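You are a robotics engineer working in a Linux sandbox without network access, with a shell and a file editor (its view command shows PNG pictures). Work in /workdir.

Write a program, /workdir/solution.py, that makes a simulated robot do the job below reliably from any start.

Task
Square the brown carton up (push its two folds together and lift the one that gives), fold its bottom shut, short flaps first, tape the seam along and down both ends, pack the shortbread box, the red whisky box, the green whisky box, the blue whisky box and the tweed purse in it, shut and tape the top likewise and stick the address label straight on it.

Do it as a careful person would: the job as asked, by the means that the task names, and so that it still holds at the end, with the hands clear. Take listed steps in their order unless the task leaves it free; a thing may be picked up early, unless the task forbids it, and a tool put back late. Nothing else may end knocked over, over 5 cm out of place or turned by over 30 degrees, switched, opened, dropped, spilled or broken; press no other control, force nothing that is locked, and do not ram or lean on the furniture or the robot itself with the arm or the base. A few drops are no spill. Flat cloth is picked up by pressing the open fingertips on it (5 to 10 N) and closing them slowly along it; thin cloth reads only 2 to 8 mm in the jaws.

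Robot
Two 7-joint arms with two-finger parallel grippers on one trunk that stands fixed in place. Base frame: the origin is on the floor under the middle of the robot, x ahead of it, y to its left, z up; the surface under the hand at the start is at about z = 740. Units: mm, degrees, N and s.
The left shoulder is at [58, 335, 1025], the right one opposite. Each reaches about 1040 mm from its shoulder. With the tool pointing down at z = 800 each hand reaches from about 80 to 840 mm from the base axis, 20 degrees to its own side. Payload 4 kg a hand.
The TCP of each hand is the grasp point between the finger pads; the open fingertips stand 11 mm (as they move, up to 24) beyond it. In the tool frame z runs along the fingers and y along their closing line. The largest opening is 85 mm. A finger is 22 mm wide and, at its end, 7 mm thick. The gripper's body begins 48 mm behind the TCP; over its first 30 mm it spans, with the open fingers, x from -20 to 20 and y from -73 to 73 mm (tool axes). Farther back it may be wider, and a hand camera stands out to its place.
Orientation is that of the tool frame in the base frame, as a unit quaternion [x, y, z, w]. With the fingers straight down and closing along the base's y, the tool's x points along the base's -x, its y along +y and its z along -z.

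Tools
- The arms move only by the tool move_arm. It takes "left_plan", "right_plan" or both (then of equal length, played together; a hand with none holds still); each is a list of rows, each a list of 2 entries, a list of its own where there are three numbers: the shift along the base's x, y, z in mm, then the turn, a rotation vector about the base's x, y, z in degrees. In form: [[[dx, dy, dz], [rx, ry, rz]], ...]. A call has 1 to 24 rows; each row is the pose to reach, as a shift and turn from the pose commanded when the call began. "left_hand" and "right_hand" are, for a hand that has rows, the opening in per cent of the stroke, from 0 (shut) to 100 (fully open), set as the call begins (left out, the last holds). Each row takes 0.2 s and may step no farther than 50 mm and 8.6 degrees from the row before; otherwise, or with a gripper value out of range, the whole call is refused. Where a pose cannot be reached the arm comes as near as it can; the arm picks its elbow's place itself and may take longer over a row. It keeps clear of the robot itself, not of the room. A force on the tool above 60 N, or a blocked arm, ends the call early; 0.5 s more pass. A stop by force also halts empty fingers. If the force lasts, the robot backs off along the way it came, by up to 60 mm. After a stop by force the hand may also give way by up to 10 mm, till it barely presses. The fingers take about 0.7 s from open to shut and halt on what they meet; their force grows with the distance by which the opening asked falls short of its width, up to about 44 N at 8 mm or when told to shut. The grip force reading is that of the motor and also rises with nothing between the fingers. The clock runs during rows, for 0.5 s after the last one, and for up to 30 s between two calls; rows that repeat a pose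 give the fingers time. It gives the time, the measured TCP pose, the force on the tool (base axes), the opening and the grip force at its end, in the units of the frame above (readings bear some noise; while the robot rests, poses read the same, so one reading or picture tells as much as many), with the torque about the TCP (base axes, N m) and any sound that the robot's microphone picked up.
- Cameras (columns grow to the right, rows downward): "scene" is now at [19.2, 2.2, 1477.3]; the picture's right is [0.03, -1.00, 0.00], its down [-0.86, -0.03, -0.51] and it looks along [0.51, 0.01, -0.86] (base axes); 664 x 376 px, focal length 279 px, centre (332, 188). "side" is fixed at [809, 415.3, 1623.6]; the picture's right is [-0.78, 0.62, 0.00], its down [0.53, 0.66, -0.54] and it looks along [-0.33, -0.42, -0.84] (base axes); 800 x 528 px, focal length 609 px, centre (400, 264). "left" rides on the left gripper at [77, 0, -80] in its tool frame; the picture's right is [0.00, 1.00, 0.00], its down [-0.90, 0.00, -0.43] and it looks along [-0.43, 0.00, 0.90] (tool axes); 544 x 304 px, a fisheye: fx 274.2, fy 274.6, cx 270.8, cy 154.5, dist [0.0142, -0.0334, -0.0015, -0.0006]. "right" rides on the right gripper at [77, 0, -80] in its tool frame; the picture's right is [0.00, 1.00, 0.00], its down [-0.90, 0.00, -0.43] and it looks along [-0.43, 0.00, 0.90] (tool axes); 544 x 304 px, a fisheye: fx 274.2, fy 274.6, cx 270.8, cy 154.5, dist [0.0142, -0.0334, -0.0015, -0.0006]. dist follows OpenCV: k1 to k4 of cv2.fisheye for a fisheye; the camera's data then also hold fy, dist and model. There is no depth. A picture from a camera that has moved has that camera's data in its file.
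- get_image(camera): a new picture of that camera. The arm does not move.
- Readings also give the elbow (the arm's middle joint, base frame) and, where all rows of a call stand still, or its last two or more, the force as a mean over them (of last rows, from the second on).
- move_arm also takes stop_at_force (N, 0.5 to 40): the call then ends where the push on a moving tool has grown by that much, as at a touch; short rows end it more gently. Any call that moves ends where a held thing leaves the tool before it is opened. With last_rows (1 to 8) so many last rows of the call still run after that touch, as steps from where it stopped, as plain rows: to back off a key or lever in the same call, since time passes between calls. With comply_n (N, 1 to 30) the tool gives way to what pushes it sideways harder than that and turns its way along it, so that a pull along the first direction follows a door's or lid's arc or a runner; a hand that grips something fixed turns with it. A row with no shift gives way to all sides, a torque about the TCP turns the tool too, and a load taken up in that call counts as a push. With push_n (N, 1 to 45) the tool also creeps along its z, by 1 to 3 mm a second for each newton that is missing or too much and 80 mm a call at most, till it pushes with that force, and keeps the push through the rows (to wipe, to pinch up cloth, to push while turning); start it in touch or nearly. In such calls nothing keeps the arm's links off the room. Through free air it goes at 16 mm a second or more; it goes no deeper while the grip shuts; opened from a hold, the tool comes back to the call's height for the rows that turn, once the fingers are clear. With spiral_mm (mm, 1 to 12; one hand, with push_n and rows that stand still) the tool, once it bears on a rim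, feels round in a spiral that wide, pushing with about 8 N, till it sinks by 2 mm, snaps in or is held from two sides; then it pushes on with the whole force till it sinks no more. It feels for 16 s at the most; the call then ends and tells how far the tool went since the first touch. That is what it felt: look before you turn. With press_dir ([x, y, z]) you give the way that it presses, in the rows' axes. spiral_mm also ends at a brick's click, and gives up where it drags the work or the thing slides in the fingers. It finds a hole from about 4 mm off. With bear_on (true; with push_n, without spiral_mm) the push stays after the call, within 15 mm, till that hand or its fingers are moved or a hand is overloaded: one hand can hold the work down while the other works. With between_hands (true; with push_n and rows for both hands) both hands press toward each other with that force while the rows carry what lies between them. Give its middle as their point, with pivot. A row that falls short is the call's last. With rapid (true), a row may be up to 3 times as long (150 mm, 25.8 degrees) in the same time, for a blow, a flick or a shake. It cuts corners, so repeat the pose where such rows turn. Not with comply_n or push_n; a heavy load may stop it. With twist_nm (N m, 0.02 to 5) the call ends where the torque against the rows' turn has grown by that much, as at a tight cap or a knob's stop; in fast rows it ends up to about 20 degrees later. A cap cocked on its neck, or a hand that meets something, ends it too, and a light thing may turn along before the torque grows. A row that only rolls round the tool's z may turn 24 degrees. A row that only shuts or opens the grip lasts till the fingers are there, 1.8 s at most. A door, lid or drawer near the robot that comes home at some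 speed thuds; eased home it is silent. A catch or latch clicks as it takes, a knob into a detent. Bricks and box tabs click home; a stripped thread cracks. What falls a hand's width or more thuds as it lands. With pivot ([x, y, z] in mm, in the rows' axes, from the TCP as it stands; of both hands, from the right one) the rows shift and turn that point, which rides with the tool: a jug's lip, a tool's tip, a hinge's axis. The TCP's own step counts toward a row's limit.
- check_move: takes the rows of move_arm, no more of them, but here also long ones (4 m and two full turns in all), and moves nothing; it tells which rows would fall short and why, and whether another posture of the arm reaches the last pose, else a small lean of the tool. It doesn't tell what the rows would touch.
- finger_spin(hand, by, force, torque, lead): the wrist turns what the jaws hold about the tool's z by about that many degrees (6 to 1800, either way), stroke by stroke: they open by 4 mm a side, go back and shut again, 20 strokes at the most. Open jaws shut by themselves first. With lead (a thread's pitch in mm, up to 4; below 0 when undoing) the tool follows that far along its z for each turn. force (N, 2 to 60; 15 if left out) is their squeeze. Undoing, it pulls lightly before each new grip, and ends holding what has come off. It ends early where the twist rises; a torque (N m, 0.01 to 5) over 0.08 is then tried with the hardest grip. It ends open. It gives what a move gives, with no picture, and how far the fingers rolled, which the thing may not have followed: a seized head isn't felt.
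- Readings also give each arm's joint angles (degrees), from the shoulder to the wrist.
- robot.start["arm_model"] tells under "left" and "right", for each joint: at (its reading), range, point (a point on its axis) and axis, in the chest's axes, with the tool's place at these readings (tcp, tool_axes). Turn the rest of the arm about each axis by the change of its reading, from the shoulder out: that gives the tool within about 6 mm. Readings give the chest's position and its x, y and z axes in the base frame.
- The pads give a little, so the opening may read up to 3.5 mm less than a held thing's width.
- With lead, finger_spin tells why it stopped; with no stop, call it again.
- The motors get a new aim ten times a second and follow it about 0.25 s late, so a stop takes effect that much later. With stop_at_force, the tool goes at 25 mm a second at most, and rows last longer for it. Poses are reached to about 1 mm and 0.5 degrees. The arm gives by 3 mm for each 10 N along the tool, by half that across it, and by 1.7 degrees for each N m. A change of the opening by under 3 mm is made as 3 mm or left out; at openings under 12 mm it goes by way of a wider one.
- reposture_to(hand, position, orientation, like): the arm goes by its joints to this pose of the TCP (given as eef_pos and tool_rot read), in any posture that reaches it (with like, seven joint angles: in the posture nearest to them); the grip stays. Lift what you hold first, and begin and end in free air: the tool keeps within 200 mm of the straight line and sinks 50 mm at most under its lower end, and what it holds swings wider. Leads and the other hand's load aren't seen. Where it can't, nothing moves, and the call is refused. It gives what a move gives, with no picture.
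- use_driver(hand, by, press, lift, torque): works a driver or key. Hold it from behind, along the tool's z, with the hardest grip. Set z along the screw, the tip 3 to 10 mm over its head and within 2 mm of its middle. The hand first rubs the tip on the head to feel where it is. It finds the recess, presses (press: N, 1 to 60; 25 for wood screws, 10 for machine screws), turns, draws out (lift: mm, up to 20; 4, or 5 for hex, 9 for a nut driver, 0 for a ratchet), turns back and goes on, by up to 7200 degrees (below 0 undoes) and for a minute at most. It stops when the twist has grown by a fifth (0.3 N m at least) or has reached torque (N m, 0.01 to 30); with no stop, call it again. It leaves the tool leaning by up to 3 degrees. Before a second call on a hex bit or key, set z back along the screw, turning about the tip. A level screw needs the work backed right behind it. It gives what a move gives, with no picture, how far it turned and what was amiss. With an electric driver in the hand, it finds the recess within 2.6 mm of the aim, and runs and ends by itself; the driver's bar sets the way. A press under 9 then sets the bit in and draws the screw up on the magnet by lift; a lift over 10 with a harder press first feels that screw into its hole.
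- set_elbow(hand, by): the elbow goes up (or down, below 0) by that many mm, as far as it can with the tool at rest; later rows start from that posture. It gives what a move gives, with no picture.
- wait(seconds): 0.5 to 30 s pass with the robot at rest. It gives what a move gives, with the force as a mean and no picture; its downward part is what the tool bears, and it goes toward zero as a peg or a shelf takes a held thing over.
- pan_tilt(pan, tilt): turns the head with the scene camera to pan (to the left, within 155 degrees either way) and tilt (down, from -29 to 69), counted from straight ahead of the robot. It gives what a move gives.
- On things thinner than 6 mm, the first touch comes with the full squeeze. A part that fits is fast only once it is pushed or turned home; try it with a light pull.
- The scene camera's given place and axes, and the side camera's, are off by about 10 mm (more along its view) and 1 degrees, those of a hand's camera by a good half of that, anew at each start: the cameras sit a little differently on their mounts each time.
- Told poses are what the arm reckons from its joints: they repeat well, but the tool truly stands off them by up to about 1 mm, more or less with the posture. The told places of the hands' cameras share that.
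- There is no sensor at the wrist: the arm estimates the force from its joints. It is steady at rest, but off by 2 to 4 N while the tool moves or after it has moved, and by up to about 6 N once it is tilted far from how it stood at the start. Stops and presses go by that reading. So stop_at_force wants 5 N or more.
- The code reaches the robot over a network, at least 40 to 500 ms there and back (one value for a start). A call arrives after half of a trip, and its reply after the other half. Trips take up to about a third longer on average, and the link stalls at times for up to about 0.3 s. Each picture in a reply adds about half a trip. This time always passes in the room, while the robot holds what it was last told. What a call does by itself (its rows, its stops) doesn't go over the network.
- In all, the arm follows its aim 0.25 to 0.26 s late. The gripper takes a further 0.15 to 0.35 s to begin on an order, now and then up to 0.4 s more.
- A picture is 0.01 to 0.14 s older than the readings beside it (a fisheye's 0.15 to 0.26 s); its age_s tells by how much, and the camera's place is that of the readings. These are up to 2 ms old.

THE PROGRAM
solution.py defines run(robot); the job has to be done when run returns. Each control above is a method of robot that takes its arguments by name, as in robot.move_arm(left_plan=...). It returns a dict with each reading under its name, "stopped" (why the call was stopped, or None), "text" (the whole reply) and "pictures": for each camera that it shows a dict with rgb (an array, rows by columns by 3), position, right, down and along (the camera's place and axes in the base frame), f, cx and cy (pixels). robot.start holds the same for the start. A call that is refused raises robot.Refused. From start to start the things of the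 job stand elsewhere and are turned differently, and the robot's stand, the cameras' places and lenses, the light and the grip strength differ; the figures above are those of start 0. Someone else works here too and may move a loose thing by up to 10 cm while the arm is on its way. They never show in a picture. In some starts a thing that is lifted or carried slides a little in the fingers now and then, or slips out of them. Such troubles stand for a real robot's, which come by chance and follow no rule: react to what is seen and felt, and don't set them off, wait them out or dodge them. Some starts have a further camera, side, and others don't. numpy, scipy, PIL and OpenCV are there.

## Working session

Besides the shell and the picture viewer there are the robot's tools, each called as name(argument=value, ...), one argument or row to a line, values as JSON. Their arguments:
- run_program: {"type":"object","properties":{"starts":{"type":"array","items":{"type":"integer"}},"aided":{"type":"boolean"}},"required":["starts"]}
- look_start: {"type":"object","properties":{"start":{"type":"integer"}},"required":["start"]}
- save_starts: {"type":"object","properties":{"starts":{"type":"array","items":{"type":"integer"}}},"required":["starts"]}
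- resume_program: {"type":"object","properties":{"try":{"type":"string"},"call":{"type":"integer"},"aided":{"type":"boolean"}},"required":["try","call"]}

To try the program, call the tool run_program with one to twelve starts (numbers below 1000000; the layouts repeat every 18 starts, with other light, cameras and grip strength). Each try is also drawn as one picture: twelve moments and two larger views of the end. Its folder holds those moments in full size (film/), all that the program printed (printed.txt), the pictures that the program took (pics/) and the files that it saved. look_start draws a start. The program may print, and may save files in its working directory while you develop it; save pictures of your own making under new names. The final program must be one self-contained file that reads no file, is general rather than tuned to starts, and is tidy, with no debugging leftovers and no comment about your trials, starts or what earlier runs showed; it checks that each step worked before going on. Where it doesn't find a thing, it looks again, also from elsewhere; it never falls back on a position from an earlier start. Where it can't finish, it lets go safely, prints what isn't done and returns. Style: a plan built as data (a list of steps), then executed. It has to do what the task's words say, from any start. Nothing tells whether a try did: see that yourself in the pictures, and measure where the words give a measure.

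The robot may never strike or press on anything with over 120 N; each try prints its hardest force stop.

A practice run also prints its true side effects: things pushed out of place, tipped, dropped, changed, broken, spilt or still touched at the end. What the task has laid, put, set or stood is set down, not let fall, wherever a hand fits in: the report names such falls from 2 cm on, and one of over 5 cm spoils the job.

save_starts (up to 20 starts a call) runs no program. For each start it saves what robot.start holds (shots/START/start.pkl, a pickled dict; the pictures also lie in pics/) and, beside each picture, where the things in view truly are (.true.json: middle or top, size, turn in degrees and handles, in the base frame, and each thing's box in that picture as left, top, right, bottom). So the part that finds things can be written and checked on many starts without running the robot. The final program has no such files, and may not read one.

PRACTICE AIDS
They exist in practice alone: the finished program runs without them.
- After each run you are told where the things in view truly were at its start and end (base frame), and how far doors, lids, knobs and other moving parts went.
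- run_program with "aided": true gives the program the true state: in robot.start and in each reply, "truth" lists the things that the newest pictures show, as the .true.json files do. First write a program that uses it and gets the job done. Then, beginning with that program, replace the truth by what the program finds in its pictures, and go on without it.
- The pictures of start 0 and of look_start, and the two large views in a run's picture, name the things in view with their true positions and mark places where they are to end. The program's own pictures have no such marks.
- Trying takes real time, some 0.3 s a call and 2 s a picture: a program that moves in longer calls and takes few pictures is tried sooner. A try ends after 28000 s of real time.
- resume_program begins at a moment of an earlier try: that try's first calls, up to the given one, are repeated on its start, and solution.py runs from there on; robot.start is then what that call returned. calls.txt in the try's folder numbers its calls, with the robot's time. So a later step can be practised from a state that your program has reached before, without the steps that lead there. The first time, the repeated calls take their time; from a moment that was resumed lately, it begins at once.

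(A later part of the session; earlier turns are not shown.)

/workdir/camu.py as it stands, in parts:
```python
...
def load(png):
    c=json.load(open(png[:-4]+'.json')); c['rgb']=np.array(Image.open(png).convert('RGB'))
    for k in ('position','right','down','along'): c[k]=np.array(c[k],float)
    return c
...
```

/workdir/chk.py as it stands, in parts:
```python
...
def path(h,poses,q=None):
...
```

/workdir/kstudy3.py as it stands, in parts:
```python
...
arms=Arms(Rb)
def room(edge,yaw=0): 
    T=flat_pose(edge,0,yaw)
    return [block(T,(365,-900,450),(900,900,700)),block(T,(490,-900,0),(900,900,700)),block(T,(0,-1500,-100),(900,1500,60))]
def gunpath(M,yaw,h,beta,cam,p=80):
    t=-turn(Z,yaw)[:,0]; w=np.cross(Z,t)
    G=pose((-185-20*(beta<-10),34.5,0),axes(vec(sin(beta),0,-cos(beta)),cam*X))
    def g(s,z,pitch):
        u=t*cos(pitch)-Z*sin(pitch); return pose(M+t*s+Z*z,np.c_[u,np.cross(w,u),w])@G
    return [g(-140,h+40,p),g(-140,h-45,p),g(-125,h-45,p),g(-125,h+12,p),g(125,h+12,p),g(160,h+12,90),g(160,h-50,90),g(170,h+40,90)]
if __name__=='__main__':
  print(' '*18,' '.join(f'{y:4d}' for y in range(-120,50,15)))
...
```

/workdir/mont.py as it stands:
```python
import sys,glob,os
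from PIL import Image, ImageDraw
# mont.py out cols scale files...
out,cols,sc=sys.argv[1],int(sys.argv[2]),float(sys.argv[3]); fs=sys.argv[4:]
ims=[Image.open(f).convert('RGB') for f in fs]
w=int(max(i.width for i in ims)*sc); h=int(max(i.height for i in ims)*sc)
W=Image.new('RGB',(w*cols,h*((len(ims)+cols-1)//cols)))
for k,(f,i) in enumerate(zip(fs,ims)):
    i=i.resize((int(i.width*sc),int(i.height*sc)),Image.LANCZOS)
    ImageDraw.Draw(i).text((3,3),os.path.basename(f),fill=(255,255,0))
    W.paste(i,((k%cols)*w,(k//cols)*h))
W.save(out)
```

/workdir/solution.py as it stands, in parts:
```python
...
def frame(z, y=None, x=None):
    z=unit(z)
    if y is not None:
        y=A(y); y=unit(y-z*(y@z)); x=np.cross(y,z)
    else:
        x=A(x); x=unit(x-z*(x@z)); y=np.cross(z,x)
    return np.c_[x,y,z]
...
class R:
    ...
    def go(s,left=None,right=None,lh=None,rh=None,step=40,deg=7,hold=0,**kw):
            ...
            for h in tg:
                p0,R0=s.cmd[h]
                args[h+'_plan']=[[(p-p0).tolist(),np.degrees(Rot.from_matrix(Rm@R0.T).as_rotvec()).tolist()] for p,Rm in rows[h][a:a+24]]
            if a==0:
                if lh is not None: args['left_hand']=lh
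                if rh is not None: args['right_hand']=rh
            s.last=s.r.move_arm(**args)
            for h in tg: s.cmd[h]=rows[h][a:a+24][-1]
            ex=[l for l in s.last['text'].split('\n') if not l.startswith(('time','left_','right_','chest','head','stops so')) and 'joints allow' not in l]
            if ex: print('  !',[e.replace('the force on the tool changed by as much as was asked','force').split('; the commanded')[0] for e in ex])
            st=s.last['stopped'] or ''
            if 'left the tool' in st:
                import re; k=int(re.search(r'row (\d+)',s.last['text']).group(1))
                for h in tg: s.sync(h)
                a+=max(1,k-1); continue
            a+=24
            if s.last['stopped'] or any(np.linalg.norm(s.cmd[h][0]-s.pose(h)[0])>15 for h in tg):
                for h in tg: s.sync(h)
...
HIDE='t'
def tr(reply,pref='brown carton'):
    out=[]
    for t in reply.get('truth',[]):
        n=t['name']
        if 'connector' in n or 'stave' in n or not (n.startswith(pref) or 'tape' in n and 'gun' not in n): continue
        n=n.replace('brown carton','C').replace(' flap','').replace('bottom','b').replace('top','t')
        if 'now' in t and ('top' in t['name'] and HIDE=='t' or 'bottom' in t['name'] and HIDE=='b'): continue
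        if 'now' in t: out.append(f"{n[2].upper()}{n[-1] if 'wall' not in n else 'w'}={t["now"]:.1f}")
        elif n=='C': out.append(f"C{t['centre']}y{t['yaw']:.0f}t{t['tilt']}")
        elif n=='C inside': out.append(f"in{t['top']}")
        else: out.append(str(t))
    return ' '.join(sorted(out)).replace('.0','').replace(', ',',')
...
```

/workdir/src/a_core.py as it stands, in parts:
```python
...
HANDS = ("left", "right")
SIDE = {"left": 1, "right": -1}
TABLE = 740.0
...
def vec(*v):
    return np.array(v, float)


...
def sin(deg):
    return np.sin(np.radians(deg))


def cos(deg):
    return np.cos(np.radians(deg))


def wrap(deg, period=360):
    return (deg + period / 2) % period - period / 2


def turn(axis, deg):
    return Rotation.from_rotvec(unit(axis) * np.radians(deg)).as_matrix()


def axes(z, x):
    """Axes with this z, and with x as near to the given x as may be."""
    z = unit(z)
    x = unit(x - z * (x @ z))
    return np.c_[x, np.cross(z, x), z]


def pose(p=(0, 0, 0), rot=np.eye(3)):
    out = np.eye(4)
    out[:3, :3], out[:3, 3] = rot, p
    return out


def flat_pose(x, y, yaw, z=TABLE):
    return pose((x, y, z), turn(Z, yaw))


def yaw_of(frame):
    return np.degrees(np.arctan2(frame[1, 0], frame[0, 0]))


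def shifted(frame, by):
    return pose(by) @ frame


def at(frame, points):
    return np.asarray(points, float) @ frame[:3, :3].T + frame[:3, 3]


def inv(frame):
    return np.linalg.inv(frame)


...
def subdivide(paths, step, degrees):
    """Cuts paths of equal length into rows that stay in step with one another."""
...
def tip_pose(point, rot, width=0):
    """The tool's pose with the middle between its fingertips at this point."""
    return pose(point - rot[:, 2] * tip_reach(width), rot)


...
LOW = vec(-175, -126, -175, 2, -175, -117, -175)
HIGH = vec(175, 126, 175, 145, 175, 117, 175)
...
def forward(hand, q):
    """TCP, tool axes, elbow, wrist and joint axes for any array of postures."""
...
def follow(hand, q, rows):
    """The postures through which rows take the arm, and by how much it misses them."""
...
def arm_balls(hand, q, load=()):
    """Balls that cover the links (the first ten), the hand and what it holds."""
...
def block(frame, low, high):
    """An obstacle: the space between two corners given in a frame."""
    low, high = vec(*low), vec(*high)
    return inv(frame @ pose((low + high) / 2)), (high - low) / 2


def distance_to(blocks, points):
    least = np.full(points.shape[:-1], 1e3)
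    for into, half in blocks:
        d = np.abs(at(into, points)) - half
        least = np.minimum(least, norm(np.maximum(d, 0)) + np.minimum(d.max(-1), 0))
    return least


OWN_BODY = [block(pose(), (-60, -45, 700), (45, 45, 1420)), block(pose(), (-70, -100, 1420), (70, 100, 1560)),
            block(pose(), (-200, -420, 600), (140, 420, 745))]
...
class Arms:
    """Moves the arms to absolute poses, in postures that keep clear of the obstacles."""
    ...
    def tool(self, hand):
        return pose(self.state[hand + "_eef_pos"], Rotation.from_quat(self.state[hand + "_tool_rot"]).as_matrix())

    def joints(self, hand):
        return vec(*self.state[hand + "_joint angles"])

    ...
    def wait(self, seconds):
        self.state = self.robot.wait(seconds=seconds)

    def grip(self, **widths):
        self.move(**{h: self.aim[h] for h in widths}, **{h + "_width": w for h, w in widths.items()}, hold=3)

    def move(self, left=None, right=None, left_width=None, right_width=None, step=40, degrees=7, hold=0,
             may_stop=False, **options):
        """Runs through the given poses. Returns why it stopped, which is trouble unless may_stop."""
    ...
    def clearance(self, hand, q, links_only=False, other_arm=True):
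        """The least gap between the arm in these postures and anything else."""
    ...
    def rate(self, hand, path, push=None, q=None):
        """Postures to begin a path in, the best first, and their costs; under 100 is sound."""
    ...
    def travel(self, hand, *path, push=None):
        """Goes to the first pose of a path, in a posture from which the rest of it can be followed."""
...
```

```bash
cd /workdir && cat > kstudy4.py <<'E'
exec(open('kstudy3.py').read().split("if __name__")[0])
def why(hand,path):
    q,c=arms.rate(hand,path)
    if not len(q): return 'none'
    track,miss=follow(hand,q[:1],subdivide([path],45,9)[0]); track=track[:,0]
    _,rot,e,w,_=forward(hand,track)
    m=np.minimum(track-LOW,HIGH-track).min(0)
    cen,rad=arm_balls(hand,track); cen=cen[:,:10]; rad=rad[:10]
    d=[(distance_to([b],cen)-rad).min() for b in OWN_BODY+arms.obstacles(hand)]
    return f'c={c[0]:.0f} miss={miss[0]:.0f} q0={q[0]} marg={m} clr={np.array(d)} all={arms.clearance(hand,track,True,False).min():.0f} elb={e[0]},{e[-1]} dq={np.abs(np.diff(track,axis=0)).max():.0f}'
for edge,x,y,yaw in ((262,470,-17,-90),(262,470,-17,-45),(262,470,-17,0),(262,500,60,-90),(262,500,60,-45),(262,500,60,0),(262,500,60,-120),(220,440,147,-90),(220,440,43,0)):
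    B=room(edge); arms.obstacles=lambda h:B
    for h in (178,105): print(x,y,yaw,h,why('right',gunpath(vec(x,y,740),yaw,h,0,-1)))
E
python kstudy4.py; ls runs/023_start0/film | head -20
```

```text
470 -17 -90 178 none
470 -17 -90 105 none
470 -17 -45 178 c=240 miss=0 q0=[-59.  61. -87. 124.  24. -24.  30.] marg=[116.  55.  88.  -6. 143.   7. 133.] clr=[ 86. 206. 249. 151. 268. 189.] all=83 elb=[ 251. -643. 1232.],[ 291. -302. 1375.] dq=12
470 -17 -45 105 c=271 miss=0 q0=[-52.  60. -68. 127.  43. -38.  16.] marg=[123.  53. 102.  -8. 126.  -7. 125.] clr=[ 86. 288. 176. 123. 248. 116.] all=78 elb=[ 284. -617. 1236.],[ 392. -222. 1259.] dq=11
470 -17 0 178 c=197 miss=0 q0=[-25.  68. -67.  64. -36.  58.  91.] marg=[124.  40.  70.   8. 118.  59.  43.] clr=[314. 372. 237.  -4.  16. 187.] all=-4 elb=[ 414. -493. 1184.],[ 312. -640. 1158.] dq=11
470 -17 0 105 c=107 miss=0 q0=[ -3.  59.  -7.  67.  94. -86. -65.] marg=[169.  59. 166.   6.  80.  31. 110.] clr=[253. 264. 252.  29.  16. 116.] all=16 elb=[ 420. -349. 1242.],[ 286. -355. 1379.] dq=11
500 60 -90 178 c=211 miss=0 q0=[ 10.  25. -58. 144. -59. -99.  19.] marg=[124.  67. 117.  -3. 114.  -3. 113.] clr=[ 85. 169. 248. 212. 337. 199.] all=69 elb=[ 238. -299. 1405.],[ 266.  -73. 1287.] dq=11
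500 60 -90 105 none
500 60 -45 178 c=75 miss=0 q0=[-44.  61. -86. 119.   8. -30.  44.] marg=[131.  53.  89.   8. 146.  19. 120.] clr=[ 81. 230. 252. 123. 238. 189.] all=81 elb=[ 325. -588. 1226.],[ 352. -262. 1321.] dq=9
500 60 -45 105 c=96 miss=0 q0=[-38.  61. -68. 122.  29. -42.  26.] marg=[137.  54. 106.   6. 138.  10. 122.] clr=[ 81. 290. 181. 127. 238. 116.] all=81 elb=[ 348. -557. 1231.],[ 388. -210. 1260.] dq=8
500 60 0 178 c=213 miss=0 q0=[ -7.  63. -41.  53. 120. -66. -83.] marg=[143.  56. 108.  15.  55.  51.  92.] clr=[280. 334. 281. -13. -14. 189.] all=-14 elb=[ 431. -378. 1217.],[ 282. -466. 1355.] dq=12
500 60 0 105 c=219 miss=0 q0=[ -1.  65. -20.  56. 102. -74. -72.] marg=[167.  54. 144.  14.  73.  43. 103.] clr=[260. 288. 272.  29. -14. 116.] all=-14 elb=[ 440. -335. 1205.],[ 315. -365. 1358.] dq=12
500 60 -120 178 c=134 miss=0 q0=[  62.   30.  -24.  118. -104. -112.   19.] marg=[108.  54. 151.  24.  69.   5.  91.] clr=[ 24.  36. 244. 236. 357. 193.] all=24 elb=[ 158. -145. 1390.],[ 211.   32. 1177.] dq=14
500 60 -120 105 c=73 miss=0 q0=[  72.   39.  -10.  121. -107. -102.    8.] marg=[102.  48. 165.  24.  67.  14. 101.] clr=[ 24.  28. 171. 256. 357. 120.] all=24 elb=[ 139.  -79. 1353.],[ 202.   45. 1153.] dq=14
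440 147 -90 178 c=463 miss=0 q0=[ 52.  23. -30. 135. -76. -96.  17.] marg=[103.  65. 145.   7.  99.  12. 109.] clr=[ 25.  61. 244. 305. 430. 204.] all=-32 elb=[ 161. -202. 1413.],[ 165.   -4. 1269.] dq=10
440 147 -90 105 c=497 miss=0 q0=[  60.   36.  -21.  138.  -75. -100.    1.] marg=[100.  59. 154.   7.  99.  11. 118.] clr=[ 25.  59. 171. 299. 424. 132.] all=-34 elb=[ 183. -116. 1366.],[ 155.   19. 1240.] dq=11
440 43 0 178 c=233 miss=0 q0=[-24.  78. -90.  72.  -7.  42.  74.] marg=[138.  40.  68.   4. 164.  75.  90.] clr=[260. 332. 239.  -4.   4. 181.] all=-4 elb=[ 435. -499. 1113.],[ 376. -572. 1161.] dq=10
440 43 0 105 c=194 miss=0 q0=[ -5.  57. -21.  74.  99. -73. -61.] marg=[166.  60. 144.   2.  76.  44. 114.] clr=[258. 279. 233.  15.   4. 116.] all=4 elb=[ 413. -359. 1252.],[ 301. -365. 1368.] dq=10
00_0s.png
01_16s.png
02_35s.png
03_44s.png
04_50s.png
05_57s.png
06_68s.png
07_77s.png
08_82s.png
09_90s.png
10_105s.png
11_111s.png
```

```bash
cd /workdir
cat > src/c_job.py <<'E'


# ---------------------------------------------------------------- the job

LONG, SHORT, FLAP, CARD = 220.0, 150.0, 75.0, 3.0  # the carton, inside its walls
HALF = vec(LONG / 2 + CARD, SHORT / 2 + CARD, 50.5)


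def touching(point, rot, towards, width=0):
    """The tool's pose with the fingertip edge that leads in a direction at this point."""
    lead = 11 * np.clip(30 * rot[:, 0] @ towards, -1, 1)
    return tip_pose(point - rot[:, 0] * lead, rot, width)


def raised(frame, by):
    return shifted(frame, Z * by)


class Job(Senses):

    def room_blocks(self, hand):
        return [block(self.room, (365, -260, 455), (900, 30, 700)), block(self.room, (490, -900, 0), (900, 900, 700)),
                block(self.room, (0, -1500, -100), (900, 1500, 0))]

    def both(self, path_of, **options):
        return self.move(**{h: path_of(h) for h in HANDS}, **options)

    def squeeze(self, left, right, force):
        self.move(left, right, step=50, degrees=8.5, push_n=force, between_hands=True)

    # ------------------------------------------------------------ squaring up

    def square_up(self):
        a, b = self.flat[:3, 0], self.flat[:3, 1]
        middle = self.flat[:3, 3].copy()

        def stop(s, lean, height=0.8):
            return touching(middle + a * s + Z * (height + 22 * sin(lean)), turn(b, -lean) @ axes(-Z, -a), a, 10)

        def lifter(s, height, lean=0):
            return touching(middle + a * s + Z * height, turn(b, lean) @ axes(-Z, a), -a, 10)

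        def arc(angle):
            return lifter(LONG / 2 + SHORT * cos(angle) + CARD * sin(angle), SHORT * sin(angle) - 5)

        def catch(angle, sink=0, back=0):
            z, y = -cos(60) * a - sin(60) * Z, -sin(60) * a + cos(60) * Z
            corner = middle + a * (LONG / 2 + (SHORT - sink) * cos(angle)) + Z * (CARD + (SHORT - sink) * sin(angle))
            corner += CARD * (Z + a * np.tan(np.radians(90 - max(angle, 80) / 2)))
            tips = corner - 20 * (a / np.tan(np.radians(max(angle, 60))) + Z) + 20 * y
            return pose(tips - z * 22 + (a + Z) * 0.7 * back, axes(z, b))

        self.grip(left=34, right=34)
        self.travel("left", stop(-117, 6, 90), stop(-117, 6), push=a)
        self.travel("right", lifter(266, 90, -4), lifter(266, 1, -4), push=a)
        self.move(stop(-117, 6, 10), lifter(266, 10, -4))
        self.move([stop(-117, 6), stop(-106, 6)], [lifter(266, 1, -4), lifter(256, 1, -4)], step=5)
        for force, rise, inward, n in ((42, 12, 0, 8), (22, 35, 6, 8), (6, 6, 2, 4)):
            rows = [shifted(self.aim["right"], (Z * rise - a * inward) * (i + 1) / n) for i in range(n)]
            self.squeeze([self.aim["left"]] * n, rows, force)
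        middle += a * ((at(self.tool("left"), (-11, 0, 23.5)) - middle) @ a + 111)
        angles = range(30, 86, 5)
        self.move([stop(-111 - 2 * sin(t), np.clip(t - 40, 6, 25)) for t in angles], [arc(t) for t in angles],
                  step=20, hold=12)
        self.move(right=[arc(t) for t in range(80, 19, -10)] + [lifter(265, 80), lifter(265, 200)], step=25)
        self.grip(right=40)
        self.travel("right", catch(28, 0, 70), catch(90), catch(131))
        self.move(right=[catch(28, 0, 25), catch(28)], step=12)
        self.move(right=[catch(t, 3 * np.clip((t - 60) / 30, 0, 1)) for t in range(30, 91, 6)], step=20)
        self.move(right=catch(90, 3), hold=5, push_n=18, press_dir=[0, 0, -1])
        sink = catch(90)[2, 3] - self.tool("right")[2, 3] + 5
        self.aim["right"] = raised(self.tool("right"), -5)
        self.move(left=[stop(-140, 25, 30), stop(-250, 25, 200)])
        self.move(right=[catch(t, sink * np.clip((126 - t) / 20, 0, 1)) for t in range(96, 133, 6)], step=20)
        self.wait(8)
        self.move(right=[catch(t, sink * np.clip((126 - t) / 20, 0, 0.6)) for t in range(126, 89, -6)], step=20)
        self.move(right=catch(90, 0, 70), step=15)
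        self.carton = pose(middle + Z * HALF[1], axes(b, a))

    # ------------------------------------------------------------ carrying the carton between both hands

    def resting(self, frame, lift=0):
        """The carton's pose at the height at which it stands on the table."""
        flaps = vec(0, 0, FLAP)
        low, high = -HALF - flaps * (not self.bottom_shut), HALF + flaps
        down = frame[2, :3]
        out = frame.copy()
        out[2, 3] = TABLE + lift - np.minimum(down * low, down * high).sum()
        return out

    def carry(self, axis, angle, lean, phase, goal=None, spot=(0, 0, 0)):
        """Turns the carton about an axis, held by the two walls that face left and right."""
        start = self.carton
        k = np.argmax(np.abs(start[1, :3]))
        across = start[:3, k] * np.sign(start[1, k])
        axis = across if axis == "across" else Z
        slant = turn(across, phase) @ -Z
        grips, outward = {}, {}
        for h in HANDS:
            out = SIDE[h] * across
            rot = axes(-out * cos(lean) + slant * sin(lean), -slant)
            grips[h] = inv(start) @ touching(at(start, spot) + out * HALF[k], rot, -out, 85)
            outward[h] = start[:3, :3].T @ out
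        shift = np.zeros(3) if goal is None else goal - start[:3, 3]
        frames = [self.resting(pose(start[:3, 3] + shift * f, turn(axis, angle * f) @ start[:3, :3]), 10)
                  for f in np.linspace(0, 1, 16)]
        end = self.resting(frames[-1])

        def held(h, frame, gap=0):
            return frame @ shifted(grips[h], outward[h] * gap)

        self.grip(left=85, right=85)
        for h in HANDS:
            self.travel(h, raised(held(h, start, 50), 50), held(h, start, 50), *[held(h, f) for f in frames[::3]])
        self.both(lambda h: held(h, start, 50))
        self.both(lambda h: held(h, start), step=10)
        self.squeeze([self.aim["left"]] * 5, [self.aim["right"]] * 5, 15)
        gap = {h: (self.tool(h) - held(h, start))[:3, 3] @ across * SIDE[h] for h in HANDS}
        self.squeeze(*[[held(h, f, gap[h]) for f in frames] for h in HANDS], 15)
        self.squeeze(*[[raised(self.aim[h], -d) for d in (3, 6, 8, 10, 11)] for h in HANDS], 12)
        self.both(lambda h: held(h, end, 25), step=8)
        self.both(lambda h: raised(held(h, end, 50), 50))
        self.carton = end @ pose(outward["left"] * (gap["left"] - gap["right"]) / 2)

    def stand_bottom_up(self):
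        self.carry("across", 90, 35, -28)

    def turn_lengthwise(self):
        self.carry("upright", wrap(180 - yaw_of(self.carton) + 90, 180) - 90, 62, 0,
                   goal=self.carton[:3, 3] + vec(0, -30, 0))

    # ------------------------------------------------------------ flaps

    def top(self):
        """The middle of the upper opening, level with the long flaps' hinges; x runs away from the robot."""
        return flat_pose(*self.carton[:2, 3], wrap(yaw_of(self.carton), 180), self.carton[2, 3] + HALF[2] - 1.5)

    def flap_pusher(self, hand, long, radius, lean):
        """Poses in which a hand's shut fingertips lie on a flap, by its angle (0 upright, 90 shut)."""
        top = self.top()
        out = top[:3, int(long)] * SIDE[hand]
        hinge = top[:3, 3] + out * (SHORT if long else LONG) / 2 - Z * 3.5 * (not long)
        rot = axes(-out * sin(lean) - Z * cos(lean), out)

        def on_flap(angle, gap=0, face=1):
            along, normal = Z * cos(angle) - out * sin(angle), face * (out * cos(angle) + Z * sin(angle))
            bulk = 11 * abs(rot[:, 0] @ normal) + 7 * abs(rot[:, 1] @ normal)
            return tip_pose(hinge + along * radius + normal * (CARD / 2 + bulk + gap), rot)
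        return on_flap

    def fold(self, long, start=0):
        over = 91 if long else 128
        flap = {h: self.flap_pusher(h, long, 52, 30 if long else 15) for h in HANDS}
        self.grip(left=0, right=0)
        for h in HANDS:
            self.travel(h, raised(flap[h](start, 20), 45), flap[h](start, 20), flap[h](over))
        self.both(lambda h: [flap[h](start, 20), flap[h](start, 2)], step=15)
        self.both(lambda h: [flap[h](t) for t in np.linspace(start + 10, over, 12)], step=15)
        self.wait(8)
        self.both(lambda h: [flap[h](t) for t in np.linspace(over, over - 65, 6)], step=20)
        self.both(lambda h: raised(flap[h](0, 20), 50))


PLAN = [
    ("survey", Job.survey),
    ("square", Job.square_up),
    ("bottomup", Job.stand_bottom_up),
    ("lengthwise", Job.turn_lengthwise),
    ("short1", Job.fold, False),
    ("long1", Job.fold, True),
]
E
cat > src/b_truth.py <<'E'


class Senses(Arms):
    def __init__(self, robot):
        super().__init__(robot)
        self.obstacles = self.room_blocks
        self.bottom_shut = False

    def thing(self, name):
        return [t for t in self.robot.start["truth"] if t["name"] == name]

    def survey(self):
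        c = self.thing("brown carton")[0]
        self.flat = flat_pose(*c["centre"][:2], c["yaw"])
        self.room = flat_pose(248, -200, -4)
        g = self.thing("red tape gun")[0]
        self.gun = flat_pose(*g["centre"][:2], g["yaw"], 769) @ pose((142, -51, 0))
E
cat > src/dev.py <<'E'


import json, pickle, os, traceback
np.set_printoptions(precision=1, suppress=True, linewidth=170)
CFG = json.load(open('/workdir/dev.json'))


class Counting:
    def __init__(s, robot, n): s.r, s.n, s.start, s.Refused = robot, n, robot.start, robot.Refused
    def __getattr__(s, k):
        def call(**kw):
            s.n += 1
            return getattr(s.r, k)(**kw)
        return call


def tr(reply):
    out = []
    for t in reply.get('truth', []):
        n = t['name']
        if not (n.startswith('brown carton') or 'tape' in n): continue
        n = n.replace('brown carton', 'C').replace(' flap', '').replace('bottom', 'b').replace('top', 't')
        if 'now' in t:
            if n[-1] in CFG.get('flaps', 'b') or 'wall' in n: out.append(f"{n[2].upper()}{n[-1] if 'wall' not in n else 'w'}{t['now']:.0f}")
        elif n == 'C': out.append(f"C{t['centre']}y{t['yaw']:.0f}t{t['tilt']}")
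        elif n == 'C inside': pass
        elif 'gun' in n: out.append(f"G{t['centre']}y{t['yaw']:.0f}t{t['tilt']}") if CFG.get('gun') else None
        else: out.append(str(t))
    return ' '.join(sorted(out)).replace('.0', '').replace(', ', ',')


def ints(v): return ','.join(str(int(round(x))) for x in v)


def report(s):
    l = s.state
    ex = [t.split('; the commanded')[0] for t in l['text'].split('\n') if not t.startswith(('time', 'left_', 'right_', 'chest', 'head', 'stops so')) and 'joints allow' not in t]
    line = f"{s.robot.n} " + ' '.join(f"{h[0]}{ints(l[h + '_eef_pos'])} F{ints(l[h + '_ft_force'])} w{l[h + '_grip_width']:.0f}" for h in HANDS) + ' ' + tr(l)
    LOG.write(line + ' ' + str(ex or '') + ' q ' + ints(s.joints('left')) + ' ' + ints(s.joints('right')) + '\n'); LOG.flush()
    if ex and CFG.get('loud', 1): print(s.robot.n, [e[:110] for e in ex])


def snap(s, *cams):
    for c in cams:
        try: s.robot.get_image(camera=c)
        except s.robot.Refused: pass


Arms.report = report
Arms.snap = snap
_rate = Arms.rate
def rate(s, hand, path, push=None, q=None):
    q, c = _rate(s, hand, path, push, q)
    LOG.write(f'  rate {hand} {c[0]:.0f}\n')
    return q, c
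Arms.rate = rate
SKIP = ('robot', 'state', 'obstacles', 'random')


def run(robot):
    global LOG
    LOG = open('log.txt', 'w')
    job = Job(Counting(robot, CFG.get('call', 0)))
    names = [p[0] for p in PLAN]
    first = 0
    if CFG.get('state'):
        job.__dict__.update(pickle.load(open(CFG['state'], 'rb')))
        first = names.index(CFG['from'])
    if CFG.get('pre'): exec(open(CFG['pre']).read(), globals(), {'job': job})
    for name, f, *args in PLAN[first:]:
        pickle.dump({k: v for k, v in job.__dict__.items() if k not in SKIP}, open(f'st_{name}.pkl', 'wb'))
        print(f'== {name} from call {job.robot.n} t={job.state["time"]:.0f}'); LOG.write(f'== {name} {job.robot.n}\n')
        if name == CFG.get('stop'): break
        try: f(job, *args)
        except Trouble as e:
            print('TROUBLE', e, [f.lineno for f in traceback.extract_tb(e.__traceback__)]); job.snap('side'); break
        if CFG.get('snap'): job.snap(*CFG['snap'])
    else:
        pickle.dump({k: v for k, v in job.__dict__.items() if k not in SKIP}, open('st_END.pkl', 'wb'))
        print(f'== END call {job.robot.n}'); LOG.write(f'== END {job.robot.n}\n')
E
cat > mk.py <<'E'
# mk.py [run:step[>from]] [stop=name] [k=json...]: builds solution.py for development
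import sys,json,glob,re,os
cfg={'snap':['side']}
for a in sys.argv[1:]:
    if '=' in a:
        k,v=a.split('=',1)
        try: cfg[k]=json.loads(v)
        except Exception: cfg[k]=v
    else:
        run,step=a.split(':'); step,_,frm=step.partition('>'); d=glob.glob(f'/workdir/runs/{int(run):03d}_*')[0]
        cfg['state']=f'{d}/st_{step}.pkl'; cfg['from']=frm or step
        cfg['call']=int(re.search(rf'== {step} (\d+)',open(d+'/log.txt').read()).group(1))
        print('resume',os.path.basename(d),cfg['call'])
json.dump(cfg,open('/workdir/dev.json','w'))
src=['a_core','b_truth' if cfg.get('truth',1) else 'b_vision','c_job','dev']
open('/workdir/solution.py','w').write(''.join(open(f'/workdir/src/{f}.py').read() for f in src))
compile(open('/workdir/solution.py').read(),'solution.py','exec')
E
python mk.py; python -c "
import pickle
s=pickle.load(open('shots/0/start.pkl','rb')); print(s.keys())
import json
print([t for t in json.load(open('shots/0/pics/000_side.true.json'))['things'] if 'gun' in t['name'] or 'label' in t['name']])"; head -5 runs/024_start0/calls.txt | cut -c1-200
```

```text
dict_keys(['stopped', 'text', 'time', 'left_eef_pos', 'left_tool_rot', 'left_ft_force', 'left_torque', 'left_grip_width', 'left_gripper_force', 'left_joint angles', 'left_elbow', 'right_eef_pos', 'right_tool_rot', 'right_ft_force', 'right_torque', 'right_grip_width', 'right_gripper_force', 'right_joint angles', 'right_elbow', 'chest position', 'chest axes', 'head pan, tilt', 'pictures', 'arm_model'])
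[{'name': 'address label', 'centre': [710.0, -386.0, 815.0], 'size': [76.0, 114.0, 0.0], 'yaw': -101.0, 'tilt': 0, 'foot_top_z': [814.0, 816.0], 'box': [120, 152, 196, 205]}, {'name': 'red tape gun', 'centre': [486.0, -361.0, 769.0], 'size': [307.0, 125.0, 58.0], 'yaw': -9.0, 'tilt': 0, 'foot_top_z': [740.0, 798.0], 'handles': [[391.0, -363.0, 769.0]], 'box': [188, 103, 347, 184]}]
1 1.4 s move_arm
2 15.7 s reposture_to
3 29.1 s reposture_to
4 30.4 s move_arm
5 31.4 s move_arm
```

run_program(
  starts=[0],
  aided=true,
)

```text
start 0: the program ran to its end; ended at 114 s after 38 calls; force stops 0; side effects: none; picture: runs/025_start0/film.png
truly, at the start (base frame, mm): brown carton middle [483.0, -17.0, 742.0], turned -86.0 degrees; shortbread box middle [566.0, 215.0, 758.0], turned -105.0 degrees; brown carton inside top [439.0, -21.0, 818.0], turned -86.0 degrees; whisky box middle [333.0, 197.0, 758.0], turned 94.0 degrees; whisky box middle [403.0, 183.0, 758.0], turned -85.0 degrees; whisky box middle [678.0, 57.0, 758.0], turned -149.0 degrees; tweed purse middle [722.0, 212.0, 752.0], turned 54.0 degrees; address label middle [710.0, -386.0, 815.0], turned -101.0 degrees; brown carton back bottom flap middle [406.0, -173.0, 751.0], turned to 0.0 degrees (shut 90.0, open 0.0); brown carton back wall middle [495.0, -167.0, 751.0], turned to 178.0 degrees (shut 90.0, open 0.0); blue connector middle [495.0, 341.0, 748.0], turned 176.0 degrees; red connector middle [445.0, 344.0, 748.0], turned 176.0 degrees; white connector middle [395.0, 347.0, 748.0], turned 176.0 degrees; brown carton back top flap middle [583.0, -160.0, 751.0], turned to 0.0 degrees (shut 90.0, open 0.0); yellow connector middle [348.0, 350.0, 748.0], turned 176.0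 degrees; red tape gun middle [486.0, -361.0, 769.0], turned -9.0 degrees
truly, at the end (base frame, mm): brown carton middle [405.0, -23.0, 866.0], turned -86.0 degrees; shortbread box middle [566.0, 215.0, 758.0], turned -105.0 degrees; brown carton inside top [481.0, -18.0, 911.0], turned -86.0 degrees; whisky box middle [333.0, 197.0, 758.0], turned 94.0 degrees; whisky box middle [403.0, 183.0, 758.0], turned -85.0 degrees; whisky box middle [678.0, 57.0, 758.0], turned -149.0 degrees; tweed purse middle [722.0, 212.0, 752.0], turned 54.0 degrees; address label middle [710.0, -386.0, 815.0], turned -101.0 degrees; brown carton left bottom flap middle [474.0, 93.0, 951.0], turned to 0.0 degrees (shut 90.0, open 0.0); brown carton right bottom flap middle [489.0, -130.0, 951.0], turned to -0.0 degrees (shut 90.0, open 0.0); brown carton right wall middle [489.0, -130.0, 866.0], turned to 89.7 degrees (shut 90.0, open 0.0); brown carton left wall middle [474.0, 93.0, 866.0], turned to 89.7 degrees (shut 90.0, open 0.0); brown carton right top flap middle [489.0, -130.0, 782.0], turned to -0.0 degrees (shut 90.0, open 0.0); brown carton left top flap middle [474.0, 93.0, 782.0], turned to 0.0 degrees (shut 90.0, open 0.0); brown carton front bottom flap middle [405.0, -23.0, 955.0], turned to 0.0 degrees (shut 90.0, open 0.0); brown carton back bottom flap middle [558.0, -14.0, 955.0], turned to 0.0 degrees (shut 90.0, open 0.0)
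truly, parts that move: brown carton back bottom flap turns from 90 (shut) to 0 (open) degrees: 0 at the start, 0 to 0 on the way, 0 at the end; brown carton back wall turns from 90 (shut) to 0 (open) degrees: 178 at the start, 46.2 to 178 on the way, 90.3 at the end; brown carton back top flap turns from 90 (shut) to 0 (open) degrees: 0 at the start, 0 to 0.5 on the way, -0 at the end; brown carton left wall turns from 90 (shut) to 0 (open) degrees: 2 at the start, 2 to 133.8 on the way, 89.7 at the end; brown carton left bottom flap turns from 90 (shut) to 0 (open) degrees: 0 at the start, 0 to 0 on the way, 0 at the end; brown carton left top flap turns from 90 (shut) to 0 (open) degrees: 0 at the start, 0 to 0 on the way, 0 at the end; brown carton front bottom flap turns from 90 (shut) to 0 (open) degrees: 0 at the start, 0 to 0 on the way, 0 at the end; brown carton front top flap turns from 90 (shut) to 0 (open) degrees: 0 at the start, 0 to 0.8 on the way, 0.8 at the end
== survey from call 0 t=0
== square from call 1 t=0
19 ['stopped in row 7 (right hand): the held thing left the tool']
== bottomup from call 24 t=83
== lengthwise from call 36 t=112
TROUBLE the left arm finds no way [645, 529, 514, 383]
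```

```bash
cd /workdir && tail -3 runs/025_start0/log.txt | cut -c1-200; python - <<'E'
import json,glob
for k in range(18):
    d={}
    for f in glob.glob(f'shots/{k}/pics/*.true.json'):
        for t in json.load(open(f))['things']: d[(t['name'],tuple(t.get('centre',t.get('top',[0]))))]=t
    names=sorted({n for n,_ in d if 'carton' not in n and 'whisky' not in n and n not in('shortbread box','tweed purse','red tape gun','address label')})
    print(k,len(glob.glob(f'shots/{k}/pics/*.png')),names[:9])
E
python mont.py v/m.png 3 0.62 $(for k in 1 2 3 4 7 9 10 14 17; do ls shots/$k/pics/*scene.png; done)
```

```text
== lengthwise 36
37 l468,160,915 F2,-3,1 w85 r493,-196,914 F1,-1,2 w85 Bb0 C[405,-23,866]y-86t90 Fb0 Lb0 Lw90 Rb-0 Rw90  q -5,59,8,83,126,-103,-94 -26,71,-36,65,-23,98,62
  rate left 1532
0 4 ['blue connector', 'red connector', 'white connector', 'yellow connector']
1 4 ['blue connector', 'red connector']
2 4 ['blue connector', 'red connector', 'white connector', 'yellow connector']
3 4 ['blue connector', 'red connector', 'white connector', 'yellow connector']
4 4 ['blue connector', 'red connector', 'white connector', 'yellow connector']
5 4 ['blue connector', 'red connector', 'white connector', 'yellow connector']
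6 4 ['blue connector', 'red connector', 'white connector']
7 4 ['blue connector', 'red connector']
8 4 ['yellow connector']
9 4 ['blue connector', 'red connector', 'white connector', 'yellow connector']
10 4 ['blue connector', 'red connector', 'white connector']
11 4 ['blue connector', 'red connector', 'white connector']
12 4 ['blue connector', 'red connector']
13 4 ['blue connector', 'red connector', 'white connector']
14 4 ['blue connector', 'red connector', 'white connector', 'yellow connector']
15 4 ['blue connector', 'red connector', 'white connector', 'yellow connector']
16 4 ['blue connector', 'red connector', 'white connector']
17 4 ['blue connector', 'line chart', 'red connector', 'white connector']
```

View /workdir/v/m.png

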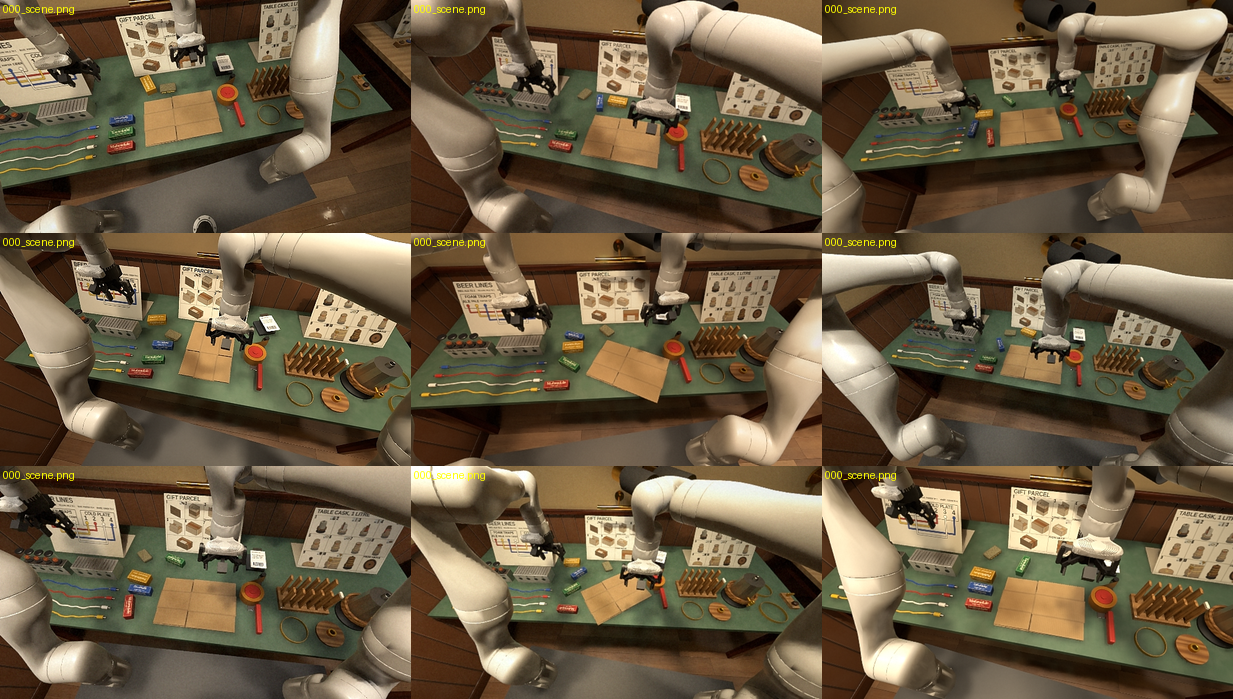

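```bash
cd /workdir && cat > lay.py <<'E'
import json,glob,pickle
exec(open('/workdir/src/a_core.py').read())
def truth(k):
    d={}
    for f in glob.glob(f'/workdir/shots/{k}/pics/*.true.json'):
        for t in json.load(open(f))['things']: d[(t['name'],tuple(t.get('centre',t.get('top',[0]))))]=t
    return list(d.values())
R0=flat_pose(258,-50,-4)
def room(k):
    c0={t['name']:t for t in truth(0) if 'connector' in t['name']}
    t=[t for t in truth(k) if 'connector' in t['name']][0]
    f=lambda t: flat_pose(*t['centre'][:2],t['yaw'])
    return f(t)@inv(f(c0[t['name']]))@R0
if __name__=='__main__':
    out={}
    for k in range(18):
        R=room(k); s=f'{k:2d} room {R[0,3]:.0f},{R[1,3]:.0f},{yaw_of(R):.0f} '
        for n in ('brown carton','red tape gun','address label'):
            t=[t for t in truth(k) if t['name']==n]
            if not t: s+=' -'; continue
            t=t[0]; p=inv(R)@flat_pose(*t['centre'][:2],t['yaw']); s+=f' {n.split()[-1][0]} {p[0,3]:.0f},{p[1,3]:.0f},{yaw_of(p):.0f}'
        s+=' |'
        for t in truth(k):
            if t['name'] in('whisky box','shortbread box','tweed purse'):
                p=inv(R)@flat_pose(*t['centre'][:2],t['yaw']); s+=f" {t['name'][0]}{p[0,3]:.0f},{p[1,3]:.0f},{wrap(yaw_of(p),180):.0f}"
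        print(s); out[k]=dict(room=R.tolist(),truth=truth(k))
    json.dump(out,open('/workdir/layouts.json','w'))
E
python lay.py
```

```text
 0 room 258,-50,-4  c 222,49,-82 g 249,-294,-5 l 474,-304,-97 | s289,286,79 w58,252,-82 w128,243,-81 w412,136,35 t445,294,58
 1 room 252,9,-5  c 186,57,-90 g 211,-283,-0 l 433,-305,-90 | s412,132,18 w73,268,89 w142,267,-89 w212,267,88 t374,28,89
 2 room 319,133,3  c 187,57,-90 - l 435,-303,-90 | s425,57,88 w74,267,89 w143,268,-89 w395,158,14 t457,274,-20
 3 room 369,-93,-7  c 189,57,-90 g 219,-282,-0 l 440,-302,-90 | s294,267,-88 w118,219,7 w404,108,39 w189,326,-10 t390,344,63
 4 room 274,127,4  c 206,-10,-0 - l 470,-315,-68 | s431,344,-74 w64,292,-82 w150,260,-78 w248,243,-84 t334,213,71
 5 room 260,32,-4  c 187,57,-90 g 216,-283,0 l 437,-302,-90 | s284,227,-21 w73,268,-90 w144,268,-88 w374,64,53 t400,217,70
 6 room 310,-45,0  c 138,53,-90 - l 439,-297,-99 | s326,296,-82 w50,294,66 w142,244,-78 w224,298,-87 t479,322,38
 7 room 310,-83,-5  c 195,23,-117 g 205,-300,-0 l 494,-281,-101 | s299,252,-86 w70,303,-89 w187,260,57 w380,252,72 t424,64,41
 8 room 327,70,-6  - - l 502,-290,-85 | s387,-55,14 w29,155,-90 w120,262,66 w289,265,63 t411,345,29
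 9 room 366,72,-4  c 190,56,-90 - l 442,-302,-90 | s447,59,72 w75,266,-90 w145,267,-88 w286,233,32 t424,198,-82
10 room 201,93,-1  c 187,57,-90 g 214,-282,-0 l 436,-304,-90 | s284,294,78 w121,290,16 w423,138,69 w214,267,88 t442,322,46
11 room 292,62,2  c 189,72,-92 - l 435,-359,-72 | s391,-58,12 w56,239,-87 w141,272,-86 w208,263,84 t395,119,66
12 room 248,-79,5  c 209,50,-88 - l 464,-300,-121 | s295,310,-74 w118,208,5 w114,307,46 w436,255,-87 t428,52,5
13 room 259,18,3  c 185,57,-90 g 212,-283,-0 l 433,-304,-90 | s322,366,5 w73,269,89 w143,268,-89 w370,129,-60 t249,262,37
14 room 323,100,6  c 164,45,-57 - l 489,-311,-108 | s454,314,-84 w76,246,89 w215,256,-50 w351,241,-43 t435,56,26
15 room 299,-13,-6  c 113,69,-87 - l 489,-306,-113 | s441,352,-57 w76,261,84 w140,265,-87 w237,253,-87 t402,110,-74
16 room 284,98,4  c 190,57,-90 - l 441,-301,-90 | s388,83,-47 w75,267,90 w144,267,-88 w214,267,89 t396,308,52
17 room 251,65,4  c 190,57,-90 - l 441,-301,-90 | s293,281,85 w134,247,-88 w388,105,-11 w214,268,89 t450,284,-32
```

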